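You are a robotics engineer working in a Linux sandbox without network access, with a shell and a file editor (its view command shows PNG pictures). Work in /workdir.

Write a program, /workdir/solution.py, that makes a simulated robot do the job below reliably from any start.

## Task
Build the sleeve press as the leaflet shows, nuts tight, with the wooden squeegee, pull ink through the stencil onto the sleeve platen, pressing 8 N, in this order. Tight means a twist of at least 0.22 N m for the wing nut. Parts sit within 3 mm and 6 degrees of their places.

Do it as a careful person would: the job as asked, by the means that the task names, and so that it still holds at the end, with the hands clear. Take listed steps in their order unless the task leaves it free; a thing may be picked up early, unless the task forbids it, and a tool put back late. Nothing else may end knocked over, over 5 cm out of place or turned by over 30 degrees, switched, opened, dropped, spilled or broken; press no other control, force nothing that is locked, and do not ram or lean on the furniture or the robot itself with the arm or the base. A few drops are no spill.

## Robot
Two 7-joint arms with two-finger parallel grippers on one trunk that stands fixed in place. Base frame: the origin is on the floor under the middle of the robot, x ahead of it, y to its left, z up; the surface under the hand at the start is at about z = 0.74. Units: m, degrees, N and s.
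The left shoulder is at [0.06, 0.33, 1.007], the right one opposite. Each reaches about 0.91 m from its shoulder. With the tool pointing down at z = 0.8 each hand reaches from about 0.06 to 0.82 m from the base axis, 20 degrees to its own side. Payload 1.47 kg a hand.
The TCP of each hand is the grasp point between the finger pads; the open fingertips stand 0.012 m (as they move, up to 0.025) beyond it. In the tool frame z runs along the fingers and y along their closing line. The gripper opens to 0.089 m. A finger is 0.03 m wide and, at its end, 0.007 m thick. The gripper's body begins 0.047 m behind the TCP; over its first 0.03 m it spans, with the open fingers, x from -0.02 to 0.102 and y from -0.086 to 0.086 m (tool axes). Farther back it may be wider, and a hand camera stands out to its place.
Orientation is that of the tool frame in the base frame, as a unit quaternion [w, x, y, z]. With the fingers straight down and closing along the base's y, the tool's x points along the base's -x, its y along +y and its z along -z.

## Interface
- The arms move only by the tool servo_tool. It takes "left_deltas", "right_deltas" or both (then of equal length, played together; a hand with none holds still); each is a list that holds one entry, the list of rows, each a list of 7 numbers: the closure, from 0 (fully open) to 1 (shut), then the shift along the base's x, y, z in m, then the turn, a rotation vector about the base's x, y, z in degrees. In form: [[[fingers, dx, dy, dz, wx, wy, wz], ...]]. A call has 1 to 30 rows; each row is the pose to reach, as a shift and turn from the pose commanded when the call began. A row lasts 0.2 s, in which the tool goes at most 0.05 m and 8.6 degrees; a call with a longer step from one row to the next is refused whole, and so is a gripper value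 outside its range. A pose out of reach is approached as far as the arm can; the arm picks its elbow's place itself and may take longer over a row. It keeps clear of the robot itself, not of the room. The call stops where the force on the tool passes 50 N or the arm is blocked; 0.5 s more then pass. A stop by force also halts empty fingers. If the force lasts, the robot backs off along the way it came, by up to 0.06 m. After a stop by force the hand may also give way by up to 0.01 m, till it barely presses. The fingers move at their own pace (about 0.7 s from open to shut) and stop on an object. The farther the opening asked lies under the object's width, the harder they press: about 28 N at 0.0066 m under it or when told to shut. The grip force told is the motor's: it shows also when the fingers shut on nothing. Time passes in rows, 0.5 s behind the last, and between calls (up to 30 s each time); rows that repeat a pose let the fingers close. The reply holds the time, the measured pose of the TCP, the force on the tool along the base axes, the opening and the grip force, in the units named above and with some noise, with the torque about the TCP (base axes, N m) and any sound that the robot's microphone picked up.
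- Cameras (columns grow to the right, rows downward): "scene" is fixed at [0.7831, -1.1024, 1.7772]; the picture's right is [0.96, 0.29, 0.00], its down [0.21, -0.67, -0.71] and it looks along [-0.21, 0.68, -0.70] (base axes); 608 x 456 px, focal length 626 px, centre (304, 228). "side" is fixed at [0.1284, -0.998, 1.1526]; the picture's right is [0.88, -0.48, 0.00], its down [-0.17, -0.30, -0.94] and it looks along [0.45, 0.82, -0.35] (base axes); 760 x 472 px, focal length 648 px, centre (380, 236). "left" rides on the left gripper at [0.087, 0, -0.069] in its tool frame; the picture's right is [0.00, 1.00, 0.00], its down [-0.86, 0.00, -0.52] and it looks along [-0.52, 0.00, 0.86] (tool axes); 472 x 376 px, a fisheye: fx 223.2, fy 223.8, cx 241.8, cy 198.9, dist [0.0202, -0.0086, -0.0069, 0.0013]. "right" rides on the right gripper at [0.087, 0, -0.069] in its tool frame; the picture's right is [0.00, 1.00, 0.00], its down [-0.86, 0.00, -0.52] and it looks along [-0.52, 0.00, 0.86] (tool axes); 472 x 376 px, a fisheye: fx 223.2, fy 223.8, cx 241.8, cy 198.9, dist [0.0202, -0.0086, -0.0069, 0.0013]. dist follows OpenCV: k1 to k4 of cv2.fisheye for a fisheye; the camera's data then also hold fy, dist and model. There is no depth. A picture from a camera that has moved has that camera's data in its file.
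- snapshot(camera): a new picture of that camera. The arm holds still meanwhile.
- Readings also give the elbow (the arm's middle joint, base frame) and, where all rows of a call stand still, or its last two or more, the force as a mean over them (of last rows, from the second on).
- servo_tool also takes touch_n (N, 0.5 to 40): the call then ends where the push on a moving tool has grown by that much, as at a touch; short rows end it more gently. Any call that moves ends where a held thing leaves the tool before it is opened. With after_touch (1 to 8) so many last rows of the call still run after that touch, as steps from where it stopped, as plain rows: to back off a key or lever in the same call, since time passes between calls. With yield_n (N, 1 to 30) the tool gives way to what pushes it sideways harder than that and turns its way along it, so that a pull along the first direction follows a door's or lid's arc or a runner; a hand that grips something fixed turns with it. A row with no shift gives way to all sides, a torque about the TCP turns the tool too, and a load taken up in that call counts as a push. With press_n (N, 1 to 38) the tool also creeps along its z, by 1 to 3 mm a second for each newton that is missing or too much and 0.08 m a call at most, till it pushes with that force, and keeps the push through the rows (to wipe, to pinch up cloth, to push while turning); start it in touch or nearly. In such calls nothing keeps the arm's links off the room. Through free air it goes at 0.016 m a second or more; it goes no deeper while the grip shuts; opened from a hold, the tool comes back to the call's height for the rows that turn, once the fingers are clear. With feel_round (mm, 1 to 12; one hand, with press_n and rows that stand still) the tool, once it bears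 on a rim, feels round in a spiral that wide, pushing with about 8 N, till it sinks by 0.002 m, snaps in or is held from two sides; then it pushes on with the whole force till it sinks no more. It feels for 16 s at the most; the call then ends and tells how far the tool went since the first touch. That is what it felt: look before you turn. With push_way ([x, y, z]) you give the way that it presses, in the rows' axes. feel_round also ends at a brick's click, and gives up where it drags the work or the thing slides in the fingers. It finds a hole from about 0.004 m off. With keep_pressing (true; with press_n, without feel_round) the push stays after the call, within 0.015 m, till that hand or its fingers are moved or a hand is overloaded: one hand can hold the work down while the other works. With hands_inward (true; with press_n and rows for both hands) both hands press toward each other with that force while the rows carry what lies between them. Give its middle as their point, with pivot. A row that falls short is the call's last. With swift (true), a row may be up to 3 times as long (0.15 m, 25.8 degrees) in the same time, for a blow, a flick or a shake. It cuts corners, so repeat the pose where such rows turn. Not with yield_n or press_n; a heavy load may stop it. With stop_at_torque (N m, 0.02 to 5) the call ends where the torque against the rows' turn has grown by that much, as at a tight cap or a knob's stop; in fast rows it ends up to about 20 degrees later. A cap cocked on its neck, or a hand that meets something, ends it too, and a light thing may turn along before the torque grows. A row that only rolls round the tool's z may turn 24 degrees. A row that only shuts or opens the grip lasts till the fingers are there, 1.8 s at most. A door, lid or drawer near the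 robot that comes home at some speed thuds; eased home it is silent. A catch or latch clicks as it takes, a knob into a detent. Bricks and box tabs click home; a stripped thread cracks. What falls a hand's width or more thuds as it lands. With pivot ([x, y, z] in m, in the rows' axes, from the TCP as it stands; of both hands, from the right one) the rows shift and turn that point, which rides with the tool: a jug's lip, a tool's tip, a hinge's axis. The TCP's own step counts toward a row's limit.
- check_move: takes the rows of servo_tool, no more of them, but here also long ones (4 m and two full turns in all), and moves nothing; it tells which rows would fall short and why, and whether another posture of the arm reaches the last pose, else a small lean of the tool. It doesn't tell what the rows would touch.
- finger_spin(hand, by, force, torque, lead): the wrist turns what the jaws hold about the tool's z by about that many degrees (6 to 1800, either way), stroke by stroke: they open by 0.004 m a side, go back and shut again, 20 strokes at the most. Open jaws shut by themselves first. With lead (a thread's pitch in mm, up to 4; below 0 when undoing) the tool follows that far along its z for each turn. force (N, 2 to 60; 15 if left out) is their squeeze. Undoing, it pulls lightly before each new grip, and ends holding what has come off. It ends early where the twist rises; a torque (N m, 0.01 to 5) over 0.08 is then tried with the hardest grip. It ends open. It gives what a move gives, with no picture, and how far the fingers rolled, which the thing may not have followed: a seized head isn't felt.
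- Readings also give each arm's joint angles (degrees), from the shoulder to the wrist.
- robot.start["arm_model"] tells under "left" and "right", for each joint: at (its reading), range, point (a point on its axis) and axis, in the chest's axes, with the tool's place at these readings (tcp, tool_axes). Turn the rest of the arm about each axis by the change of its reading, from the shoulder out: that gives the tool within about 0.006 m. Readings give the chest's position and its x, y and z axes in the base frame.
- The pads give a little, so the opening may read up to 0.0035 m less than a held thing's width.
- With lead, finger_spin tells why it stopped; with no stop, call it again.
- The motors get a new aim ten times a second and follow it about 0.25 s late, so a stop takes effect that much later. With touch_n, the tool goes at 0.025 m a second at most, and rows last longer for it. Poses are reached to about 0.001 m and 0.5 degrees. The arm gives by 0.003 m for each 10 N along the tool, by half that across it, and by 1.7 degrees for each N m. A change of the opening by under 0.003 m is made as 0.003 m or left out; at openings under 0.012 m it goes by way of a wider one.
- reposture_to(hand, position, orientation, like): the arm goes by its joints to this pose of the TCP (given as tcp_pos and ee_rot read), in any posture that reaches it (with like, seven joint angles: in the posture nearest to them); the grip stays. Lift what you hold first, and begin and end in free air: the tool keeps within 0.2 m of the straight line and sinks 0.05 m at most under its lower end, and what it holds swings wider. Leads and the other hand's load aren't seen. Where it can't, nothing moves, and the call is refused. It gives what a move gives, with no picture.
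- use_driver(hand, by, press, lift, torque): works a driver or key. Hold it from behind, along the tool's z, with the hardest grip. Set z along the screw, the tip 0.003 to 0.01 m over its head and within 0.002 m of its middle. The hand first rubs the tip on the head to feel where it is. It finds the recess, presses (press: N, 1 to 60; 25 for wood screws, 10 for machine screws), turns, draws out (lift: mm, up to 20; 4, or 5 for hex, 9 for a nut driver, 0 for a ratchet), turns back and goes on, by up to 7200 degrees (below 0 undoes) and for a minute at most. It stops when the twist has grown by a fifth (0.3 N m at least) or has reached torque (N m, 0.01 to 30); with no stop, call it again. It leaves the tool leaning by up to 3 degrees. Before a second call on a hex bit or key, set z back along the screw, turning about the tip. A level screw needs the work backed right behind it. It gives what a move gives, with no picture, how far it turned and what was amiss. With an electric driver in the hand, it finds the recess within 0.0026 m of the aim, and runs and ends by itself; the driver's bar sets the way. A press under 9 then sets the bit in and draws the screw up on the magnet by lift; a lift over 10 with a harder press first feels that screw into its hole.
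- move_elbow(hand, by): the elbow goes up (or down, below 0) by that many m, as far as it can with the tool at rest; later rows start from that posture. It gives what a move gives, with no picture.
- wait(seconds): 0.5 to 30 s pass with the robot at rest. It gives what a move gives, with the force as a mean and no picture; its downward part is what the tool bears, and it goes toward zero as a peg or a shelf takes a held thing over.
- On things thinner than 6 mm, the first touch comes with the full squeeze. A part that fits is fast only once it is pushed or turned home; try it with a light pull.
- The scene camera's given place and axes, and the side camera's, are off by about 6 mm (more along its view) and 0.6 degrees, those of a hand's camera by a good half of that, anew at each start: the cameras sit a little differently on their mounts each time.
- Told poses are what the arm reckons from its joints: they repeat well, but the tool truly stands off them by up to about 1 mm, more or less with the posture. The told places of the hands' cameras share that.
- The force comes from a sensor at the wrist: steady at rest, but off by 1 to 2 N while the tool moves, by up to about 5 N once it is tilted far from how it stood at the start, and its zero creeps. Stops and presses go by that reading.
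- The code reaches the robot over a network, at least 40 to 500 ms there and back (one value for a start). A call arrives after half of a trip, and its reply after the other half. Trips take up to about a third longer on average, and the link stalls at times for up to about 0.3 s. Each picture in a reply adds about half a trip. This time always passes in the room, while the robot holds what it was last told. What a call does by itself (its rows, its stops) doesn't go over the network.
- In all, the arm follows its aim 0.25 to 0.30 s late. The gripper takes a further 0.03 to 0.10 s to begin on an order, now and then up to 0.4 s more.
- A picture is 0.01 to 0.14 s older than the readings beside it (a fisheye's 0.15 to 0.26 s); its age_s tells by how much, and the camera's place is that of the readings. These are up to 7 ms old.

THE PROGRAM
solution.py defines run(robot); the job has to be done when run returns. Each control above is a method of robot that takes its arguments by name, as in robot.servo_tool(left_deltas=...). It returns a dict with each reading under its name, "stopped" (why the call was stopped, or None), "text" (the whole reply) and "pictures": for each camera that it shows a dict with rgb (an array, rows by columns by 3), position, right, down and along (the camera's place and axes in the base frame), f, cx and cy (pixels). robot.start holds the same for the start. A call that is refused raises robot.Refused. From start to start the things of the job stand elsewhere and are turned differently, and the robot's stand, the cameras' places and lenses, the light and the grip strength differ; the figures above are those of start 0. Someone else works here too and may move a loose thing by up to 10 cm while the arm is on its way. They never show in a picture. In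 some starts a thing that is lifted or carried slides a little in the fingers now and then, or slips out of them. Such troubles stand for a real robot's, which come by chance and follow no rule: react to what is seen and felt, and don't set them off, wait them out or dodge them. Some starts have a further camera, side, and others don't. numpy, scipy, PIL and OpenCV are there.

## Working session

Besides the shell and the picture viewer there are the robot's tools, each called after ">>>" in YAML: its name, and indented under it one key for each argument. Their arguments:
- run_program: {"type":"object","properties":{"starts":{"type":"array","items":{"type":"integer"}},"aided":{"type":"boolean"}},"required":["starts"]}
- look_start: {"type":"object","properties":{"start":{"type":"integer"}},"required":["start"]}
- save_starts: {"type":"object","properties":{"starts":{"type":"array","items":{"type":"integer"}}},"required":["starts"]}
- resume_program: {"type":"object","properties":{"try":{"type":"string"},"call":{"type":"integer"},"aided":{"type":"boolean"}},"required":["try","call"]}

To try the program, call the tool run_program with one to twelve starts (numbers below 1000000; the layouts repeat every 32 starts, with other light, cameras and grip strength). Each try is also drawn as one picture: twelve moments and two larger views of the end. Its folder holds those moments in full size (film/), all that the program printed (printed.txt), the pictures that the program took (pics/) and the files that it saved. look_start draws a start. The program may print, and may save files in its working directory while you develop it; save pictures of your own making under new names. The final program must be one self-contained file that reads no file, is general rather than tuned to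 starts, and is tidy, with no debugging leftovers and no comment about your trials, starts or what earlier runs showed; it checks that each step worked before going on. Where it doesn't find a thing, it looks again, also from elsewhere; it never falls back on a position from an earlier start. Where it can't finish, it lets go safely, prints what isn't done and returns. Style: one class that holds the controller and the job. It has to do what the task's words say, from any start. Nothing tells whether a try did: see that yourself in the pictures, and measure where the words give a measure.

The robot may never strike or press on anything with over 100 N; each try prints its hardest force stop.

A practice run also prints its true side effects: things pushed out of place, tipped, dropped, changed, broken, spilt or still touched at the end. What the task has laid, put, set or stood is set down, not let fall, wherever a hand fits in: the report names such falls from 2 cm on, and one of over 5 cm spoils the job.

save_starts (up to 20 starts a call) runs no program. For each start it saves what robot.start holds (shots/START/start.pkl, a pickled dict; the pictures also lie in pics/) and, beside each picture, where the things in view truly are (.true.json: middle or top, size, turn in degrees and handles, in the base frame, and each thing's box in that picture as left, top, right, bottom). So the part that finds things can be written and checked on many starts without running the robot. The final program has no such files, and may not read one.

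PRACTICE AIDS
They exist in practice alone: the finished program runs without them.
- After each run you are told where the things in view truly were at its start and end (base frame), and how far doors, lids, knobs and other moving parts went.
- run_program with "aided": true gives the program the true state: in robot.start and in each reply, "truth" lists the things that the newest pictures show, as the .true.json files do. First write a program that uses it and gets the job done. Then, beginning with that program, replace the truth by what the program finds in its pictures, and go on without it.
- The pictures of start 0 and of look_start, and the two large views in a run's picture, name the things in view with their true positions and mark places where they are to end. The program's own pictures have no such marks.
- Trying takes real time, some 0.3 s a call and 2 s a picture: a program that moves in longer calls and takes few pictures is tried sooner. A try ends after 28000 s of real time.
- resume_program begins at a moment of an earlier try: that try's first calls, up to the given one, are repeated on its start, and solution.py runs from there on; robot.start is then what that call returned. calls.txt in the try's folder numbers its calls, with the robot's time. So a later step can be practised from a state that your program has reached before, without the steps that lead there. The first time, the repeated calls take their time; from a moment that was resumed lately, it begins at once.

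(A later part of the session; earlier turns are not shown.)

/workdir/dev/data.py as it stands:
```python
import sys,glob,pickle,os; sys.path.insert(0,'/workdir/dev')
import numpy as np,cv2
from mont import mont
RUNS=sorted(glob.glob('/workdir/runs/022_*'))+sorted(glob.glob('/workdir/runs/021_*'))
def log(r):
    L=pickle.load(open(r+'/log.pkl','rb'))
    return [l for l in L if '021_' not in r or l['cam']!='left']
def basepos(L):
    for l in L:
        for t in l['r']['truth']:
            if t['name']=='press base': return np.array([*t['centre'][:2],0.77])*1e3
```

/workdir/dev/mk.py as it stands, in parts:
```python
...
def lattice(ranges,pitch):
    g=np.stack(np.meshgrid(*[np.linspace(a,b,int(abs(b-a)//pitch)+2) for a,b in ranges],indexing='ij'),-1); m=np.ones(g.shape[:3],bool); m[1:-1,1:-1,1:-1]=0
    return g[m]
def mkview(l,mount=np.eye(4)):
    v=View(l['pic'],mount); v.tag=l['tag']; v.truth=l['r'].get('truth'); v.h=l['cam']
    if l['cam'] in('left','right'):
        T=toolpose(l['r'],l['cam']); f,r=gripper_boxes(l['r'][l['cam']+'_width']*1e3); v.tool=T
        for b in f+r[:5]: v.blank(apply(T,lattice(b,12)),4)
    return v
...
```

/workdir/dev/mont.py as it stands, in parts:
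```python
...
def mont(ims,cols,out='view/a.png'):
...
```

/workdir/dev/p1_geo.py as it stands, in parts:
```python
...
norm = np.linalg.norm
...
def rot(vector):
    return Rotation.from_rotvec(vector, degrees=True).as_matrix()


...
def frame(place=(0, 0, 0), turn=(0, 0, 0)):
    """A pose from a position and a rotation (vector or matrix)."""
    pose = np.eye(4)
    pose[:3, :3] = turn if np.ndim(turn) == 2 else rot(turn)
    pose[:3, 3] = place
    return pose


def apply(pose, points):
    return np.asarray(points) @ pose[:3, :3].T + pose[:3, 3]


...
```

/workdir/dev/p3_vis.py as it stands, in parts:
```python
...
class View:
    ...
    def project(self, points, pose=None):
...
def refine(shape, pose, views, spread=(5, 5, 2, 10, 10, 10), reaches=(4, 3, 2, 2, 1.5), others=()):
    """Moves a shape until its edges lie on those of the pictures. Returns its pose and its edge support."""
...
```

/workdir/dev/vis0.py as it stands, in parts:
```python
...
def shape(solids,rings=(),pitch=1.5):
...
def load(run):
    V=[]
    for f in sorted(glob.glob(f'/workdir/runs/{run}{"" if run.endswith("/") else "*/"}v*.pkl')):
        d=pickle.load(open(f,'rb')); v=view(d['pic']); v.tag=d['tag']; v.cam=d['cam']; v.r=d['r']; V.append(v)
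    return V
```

View /workdir/view/a.png

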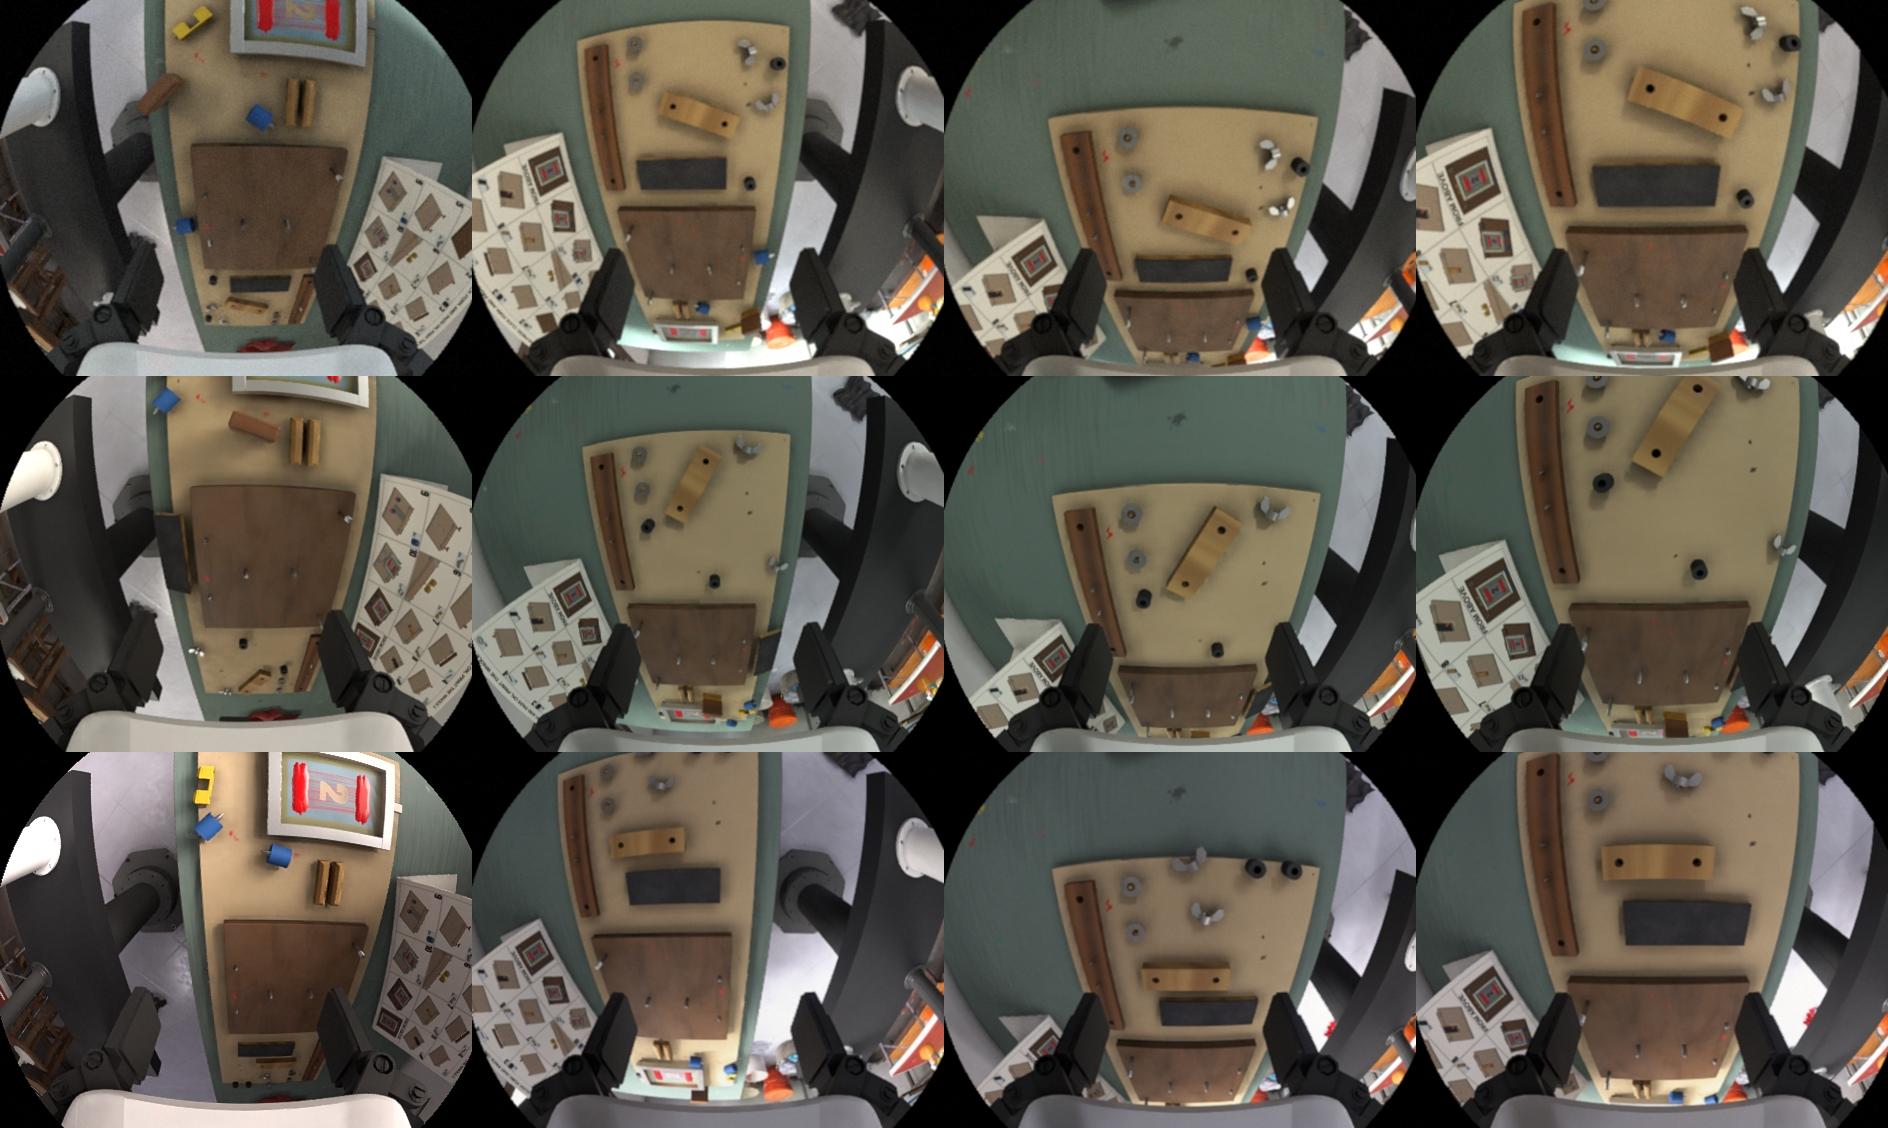

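```bash
cd /workdir/dev; cat > t12.py <<'E'
from mk import *
CAL=pickle.load(open('cal.pkl','rb')); print(list(CAL)[:2], np.round(CAL[list(CAL)[0]][1],2))
# refined true poses for every close-up group
def key(n): return n.split()[-1]
def hyps(t):
    k=key(t['name']); S=SHAPES[k]; c=np.array(t['centre'])*1e3; y=t['yaw']; ti=t['tilt']
    y0=y+(90 if k in('riser','platen','screen') else 0)
    Rs=[]
    if ti<1: Rs=[rot([0,0,y0])]
    elif k in('nut','fork'): Rs=[rot([0,0,y])@rot([s*ti,0,0])@rot([0,0,r]) for s in(1,-1) for r in((0,20,-20) if k=='nut' else (0,))]
    elif k=='pad': Rs=[rot([0,0,a])@rot([ti,0,0]) for a in range(0,360,20)]
    else: Rs=[rot(ti*np.array([np.cos(a),np.sin(a),0]))@rot([0,0,y0]) for a in np.arange(8)*np.pi/4]
    return [frame(c-R@S.centre,R) for R in Rs]
out={}
for r in RUNS:
    L=log(r)
    for h in('left','right'):
        if (r,h) not in CAL: continue
        mount,B=CAL[(r,h)]
        for tag in sorted({l['tag'] for l in L if isinstance(l['tag'],tuple) and l['cam']==h},key=lambda t:t[1]):
            ls=[l for l in L if l['tag']==tag and l['cam']==h]; V=[mkview(l,mount) for l in ls]
            mid=(V[0].told[:3,3]+V[1].told[:3,3])/2
            c=[t for l in ls[::-1] for t in l['r']['truth'] if t['name']==tag[0]]
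            if not c: print('none',r[-3:],tag); continue
            t=min(c,key=lambda t:round(norm(np.array(t['centre'][:2])*1e3-mid[:2])/8))
            k=key(t['name']); res=[refine(SHAPES[k],T,V) for T in hyps(t)]
            T,s=max(res,key=lambda x:x[1]); out[(r,h,tag)]=(k,T,s,t)
pickle.dump(out,open('ref.pkl','wb'))
for k in SHAPES:
    a=np.array([[s,*(apply(T,SHAPES[k].centre)-np.array(t['centre'])*1e3)] for kk,T,s,t in out.values() if kk==k])
    print(k,len(a),'sup',np.percentile(a[:,0],[0,10,50]).round(2),'err mean',a[:,1:].mean(0).round(1),'sd',a[:,1:].std(0).round(1),'max',abs(a[:,1:]).max(0).round(1))
E
time python t12.py
```

```text
[('/workdir/runs/022_start201', 'right'), ('/workdir/runs/022_start201', 'left')] [[  1.    -0.     0.   521.19]
 [  0.     1.     0.    60.53]
 [  0.     0.     1.   769.79]
 [  0.     0.     0.     1.  ]]
spacer 32 sup [0.51 0.66 0.85] err mean [0.1 0.2 1.1] sd [0.7 0.9 0.5] max [1.6 2.6 1.8]
rail 16 sup [0.58 0.6  0.74] err mean [-0.1  0.4  0.8] sd [0.7 0.8 0.5] max [1.2 2.4 1.6]
washer 32 sup [0.56 0.57 0.64] err mean [0.1 0.3 1.5] sd [0.7 0.9 0.5] max [1.5 2.3 2.5]
nut 32 sup [0.46 0.48 0.54] err mean [0.  0.1 0.7] sd [0.7 0.7 0.7] max [1.4 1.6 1.8]
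fork 12 sup [0.51 0.57 0.62] err mean [ 0.3 -0.1  1.2] sd [0.6 0.6 0.9] max [1.3 1.2 3.7]
riser 16 sup [0.5  0.61 0.69] err mean [0.1 0.2 0.5] sd [0.6 0.9 0.4] max [1.3 2.4 1.2]
platen 16 sup [0.61 0.63 0.72] err mean [0.3 0.2 0.7] sd [0.6 0.8 0.4] max [1.5 2.3 1.5]
pad 24 sup [0.72 0.79 0.83] err mean [ 0.3 -0.2  0.8] sd [0.7 0.6 0.4] max [1.9 1.8 1.8]
screen 12 sup [0.57 0.6  0.61] err mean [0.3 0.2 0.4] sd [0.6 0.5 0.3] max [1.3 1.1 0.8]
squeegee 12 sup [0.47 0.48 0.51] err mean [-0.1 -0.1 -0.8] sd [0.6 0.7 1. ] max [1.2 1.8 2.7]
real	0m17.703s
user	0m17.057s
sys	0m0.557s
```

```bash
cd /workdir/dev; cat > t13.py <<'E'
from mk import *
CAL=pickle.load(open('cal.pkl','rb')); REF=pickle.load(open('ref.pkl','rb'))
NAMES=['board','table','walnut','redwood','pine','yellow','blue','black','metal']
def fill(img,v,P,val):
    cv2.fillConvexPoly(img,cv2.convexHull((v.project(P)*8).round().astype(np.int32)),val,shift=3)
def dense(solid):
    if norm(solid.max(0)-solid.min(0))<70: return solid
    return np.vstack([solid[:,None]*u+solid[None]*(1-u) for u in (0,.125,.25,.375,.5)]).reshape(-1,3)
D=[]
for r in RUNS:
    L=log(r)
    for l in L:
        h=l['cam']
        if (r,h) not in CAL or l['tag'] in('spin','touch'): continue
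        mount,B=CAL[(r,h)]; v=mkview(l,mount)
        lab=np.full(v.usable.shape,255,np.uint8)
        fill(lab,v,apply(B,lattice(((-185,185),(-600,600),(-30,-30)),30)),1)
        fill(lab,v,apply(B,lattice(((-165,165),(-450,450),(-18,-18)),30)),0)
        fill(lab,v,apply(B,lattice(((-130,130),(-140,140),(-18,0)),30)),254)
        fill(lab,v,apply(B,lattice(((-130,130),(-140,140),(0,0)),30)),2)
        bg=lab.copy()
        fill(lab,v,apply(B,lattice(((20,60),(175,245),(-18,1)),30)),254)
        fill(lab,v,apply(B,lattice(((-70,140),(275,435),(-18,8)),30)),254)
        for (rr,hh,tag),(k,T,s,t) in REF.items():
            if rr!=r: continue
            good=(tag==l['tag'] and hh==h) or (hh==h and l['tag']=='survey' and any(tt['name']==t['name'] and norm(np.subtract(tt['centre'],t['centre']))<.0011 for tt in v.truth))
            for c,so in zip(SHAPES[k].colours,SHAPES[k].solids):
                fill(lab,v,apply(T,dense(so)),NAMES.index(c)+(20 if k=='squeegee' and c=='walnut' else 0) if good else 254)
        lab[v.usable==0]=255
        for c in np.unique(lab):
            m=(lab==c).astype('uint8'); lab[(m>0)&(cv2.erode(m,np.ones((3,3),'uint8'))==0)]=255
        D.append(dict(r=r,h=h,tag=l['tag'],img=v.image.astype('uint8'),lab=lab,bg=bg,us=v.usable))
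pickle.dump(D,open('lab.pkl','wb'))
M=np.array([[1/3,1/3,1/3],[1,-1,0],[0,1,-1]])
for c in (1,2):
    a=np.array([np.median(np.log(d['img'][d['lab']==c]+4.)@M.T,0)-np.median(np.log(d['img'][d['lab']==0]+4.)@M.T,0) for d in D if (d['lab']==c).sum()>500 and (d['lab']==0).sum()>500])
    print(NAMES[c],np.percentile(a,[2,16,50,84,98],axis=0).round(2).T)
a=np.array([np.median(np.log(d['img'][d['lab']==0]+4.)@M.T,0) for d in D]);print(len(D),np.percentile(a,[0,2,16,50,84,98,100],axis=0).round(2).T)
E
time python t13.py
```

```text
table [[-0.49 -0.32 -0.23  0.18  0.66]
 [-0.29 -0.27 -0.26 -0.24 -0.02]
 [-0.24 -0.18 -0.17 -0.16 -0.14]]
walnut [[-0.91 -0.65 -0.53 -0.41 -0.22]
 [ 0.04  0.07  0.09  0.11  0.16]
 [-0.1  -0.07 -0.03 -0.01  0.05]]
724 [[ 4.25  4.39  4.58  4.72  4.88  5.08  5.18]
 [-0.05  0.05  0.1   0.15  0.18  0.22  0.22]
 [-0.06  0.13  0.22  0.26  0.28  0.32  0.33]]
real	0m13.325s
user	0m13.847s
sys	0m2.651s
```

```bash
cd /workdir/dev; cat > t14.py <<'E'
from mk import *
D=pickle.load(open('lab.pkl','rb'))
NAMES=['board','table','walnut','redwood','pine','yellow','blue','black','metal']
M=np.array([[1/3,1/3,1/3],[1,-1,0],[0,1,-1]],np.float32)
ALB=np.array([[0,0,0],[-.23,-.26,-.17],[-.53,.09,-.03]],np.float32)
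def feats(d):
    f=np.log(cv2.GaussianBlur(d['img'].astype('float32'),(0,0),0.8)+8)@M.T
    known=((d['bg']==0)|(d['bg']==2))&(d['us']>0)
    res=(f-ALB[np.minimum(d['bg'],2)])[::4,::4]; k=known[::4,::4]
    mid=np.median(res[k],0); light=mid
    for _ in range(3):
        w=(k*np.exp(-0.5*(((res-light)/[.3,.05,.05])**2).sum(2))).astype('float32')
        light=(cv2.GaussianBlur(res*w[...,None],(0,0),8)+.01*mid)/(cv2.GaussianBlur(w,(0,0),8)+.01)[...,None]
    return f-cv2.resize(light,f.shape[1::-1])
if __name__=='__main__':
    rng=np.random.default_rng(0); X={}
    for d in D:
        f=feats(d)
        for c in np.unique(d['lab']):
            if c<254:
                p=f[d['lab']==c]
                if len(p)>20: X.setdefault(int(c),[]).append(p[rng.integers(len(p),size=min(len(p),150))])
    X={c:np.vstack(x) for c,x in X.items()}; pickle.dump(X,open('X.pkl','wb'))
    im1=np.full((700,700,3),255,'uint8'); im2=im1.copy()
    COL={0:(120,190,220),1:(80,160,80),2:(30,60,100),22:(150,60,150),3:(0,0,220),4:(0,140,255),5:(0,220,220),6:(255,60,0),7:(0,0,0),8:(160,160,160)}
    for c,x in X.items():
        print(c,NAMES[c%20],len(x),np.percentile(x,[2,16,50,84,98],axis=0).round(2).T.tolist())
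    for i in range(2500):
        for c,x in X.items():
            p=x[rng.integers(len(x))]
            cv2.circle(im1,(int(350+p[1]*450),int(400-p[2]*280)),1,COL[c],-1); cv2.circle(im2,(int(450+p[0]*220),int(400-p[2]*280)),1,COL[c],-1)
    mont([im1,im2],2)
E
time python t14.py
```

```text
0 board 108600 [[-0.6, -0.16, 0.02, 0.07, 0.16], [-0.24, -0.01, -0.0, 0.01, 0.03], [-0.16, -0.01, -0.0, 0.01, 0.03]]
1 table 108600 [[-0.84, -0.4, -0.22, 0.04, 0.64], [-0.27, -0.26, -0.24, -0.22, -0.04], [-0.27, -0.18, -0.16, -0.15, -0.09]]
2 walnut 91088 [[-1.18, -0.71, -0.51, -0.43, -0.23], [-0.0, 0.06, 0.09, 0.12, 0.17], [-0.11, -0.05, -0.03, 0.01, 0.09]]
3 redwood 14100 [[-0.97, -0.69, -0.52, -0.38, -0.16], [-0.0, 0.12, 0.19, 0.22, 0.25], [-0.09, -0.02, 0.04, 0.1, 0.15]]
4 pine 13200 [[-1.04, -0.34, -0.14, -0.02, 0.11], [0.05, 0.08, 0.11, 0.13, 0.16], [0.07, 0.13, 0.16, 0.19, 0.26]]
7 black 28521 [[-2.24, -1.08, -0.83, -0.7, -0.51], [-0.17, -0.14, -0.12, -0.07, 0.01], [-0.28, -0.26, -0.24, -0.15, 0.02]]
8 metal 51593 [[-0.92, -0.35, -0.03, 0.2, 0.64], [-0.48, -0.13, -0.11, -0.06, 0.09], [-0.62, -0.23, -0.2, -0.12, 0.11]]
6 blue 16084 [[-1.0, -0.58, -0.36, -0.11, 0.13], [-0.69, -0.65, -0.61, -0.5, -0.31], [-0.73, -0.71, -0.68, -0.62, -0.44]]
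5 yellow 10110 [[-1.07, -0.52, -0.1, 0.02, 0.18], [-0.03, 0.04, 0.05, 0.09, 0.25], [0.18, 0.58, 0.85, 0.99, 1.18]]
22 walnut 9600 [[-0.85, -0.52, -0.37, -0.22, 0.0], [0.06, 0.16, 0.21, 0.25, 0.28], [-0.06, 0.02, 0.07, 0.13, 0.21]]
real	0m7.551s
user	0m7.092s
sys	0m0.685s
```

View /workdir/view/a.png

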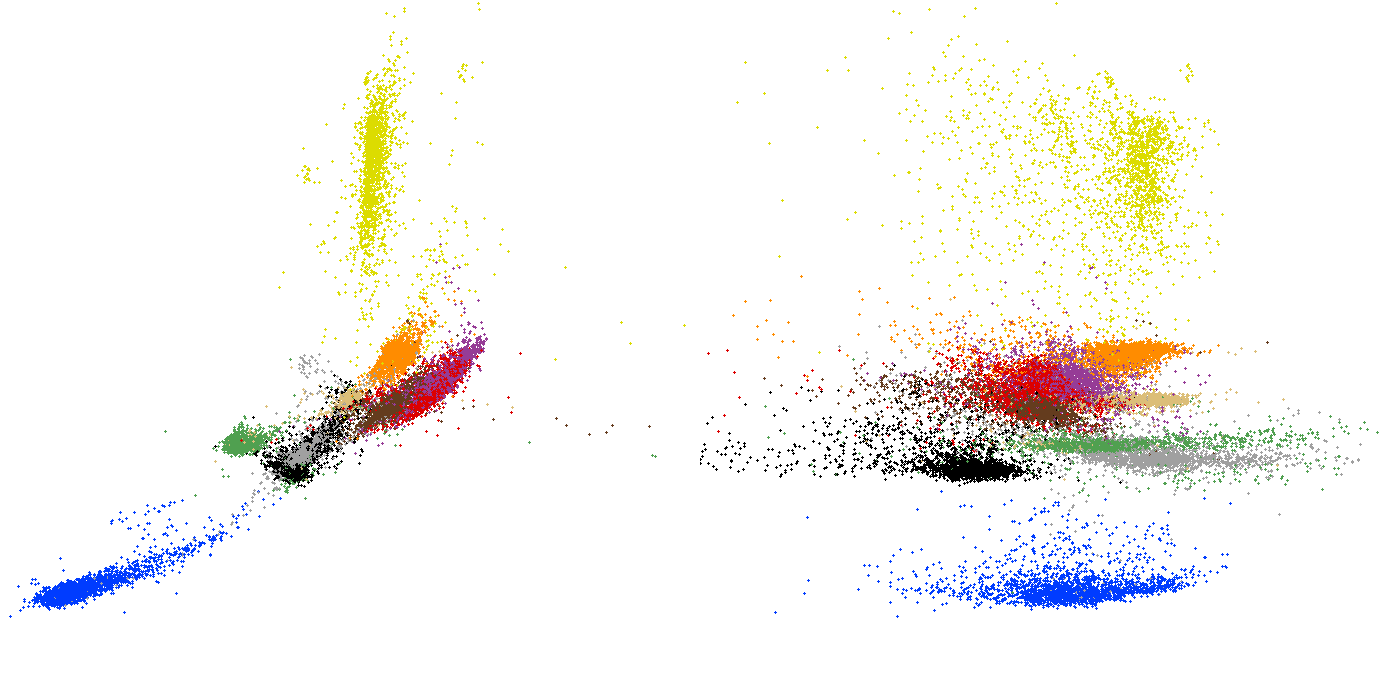

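```bash
cd /workdir/dev; cat > t15.py <<'E'
from t14 import *
X=pickle.load(open('X.pkl','rb')); X[3]=np.vstack([X[3],X.pop(22)])
Q=np.array([[1,0,0],[0,.55,.83],[0,.83,-.55]])
print((Q@M).round(3)); print((ALB@Q.T).round(2))
for c,x in X.items():
    x=x@Q.T; p=np.percentile(x,[10,50,90],axis=0); print(NAMES[c],p[1].round(2),((p[2]+p[0])/2).round(2),((p[2]-p[0])/2.56).round(3))
E
python t15.py
```

```text
[[ 0.333  0.333  0.333]
 [ 0.55   0.28  -0.83 ]
 [ 0.83  -1.38   0.55 ]]
[[ 0.    0.    0.  ]
 [-0.23 -0.28 -0.12]
 [-0.53  0.02  0.09]]
board [ 0.02 -0.   -0.  ] [-0.08 -0.   -0.  ] [0.135 0.013 0.008]
table [-0.22 -0.27 -0.11] [-0.13 -0.26 -0.11] [0.269 0.02  0.021]
walnut [-0.51  0.02  0.09] [-0.62  0.04  0.08] [0.177 0.049 0.015]
redwood [-0.46  0.15  0.13] [-0.47  0.14  0.12] [0.187 0.079 0.026]
pine [-0.14  0.19  0.  ] [-0.27  0.19  0.  ] [0.218 0.035 0.02 ]
black [-0.83 -0.27  0.03] [-0.97 -0.21  0.03] [0.24  0.068 0.02 ]
metal [-0.03 -0.23  0.02] [-0.09 -0.16  0.02] [0.329 0.088 0.016]
blue [-0.36 -0.9  -0.13] [-0.35 -0.84 -0.11] [0.252 0.088 0.044]
yellow [-0.1   0.73 -0.42] [-0.32  0.67 -0.35] [0.291 0.176 0.131]
```

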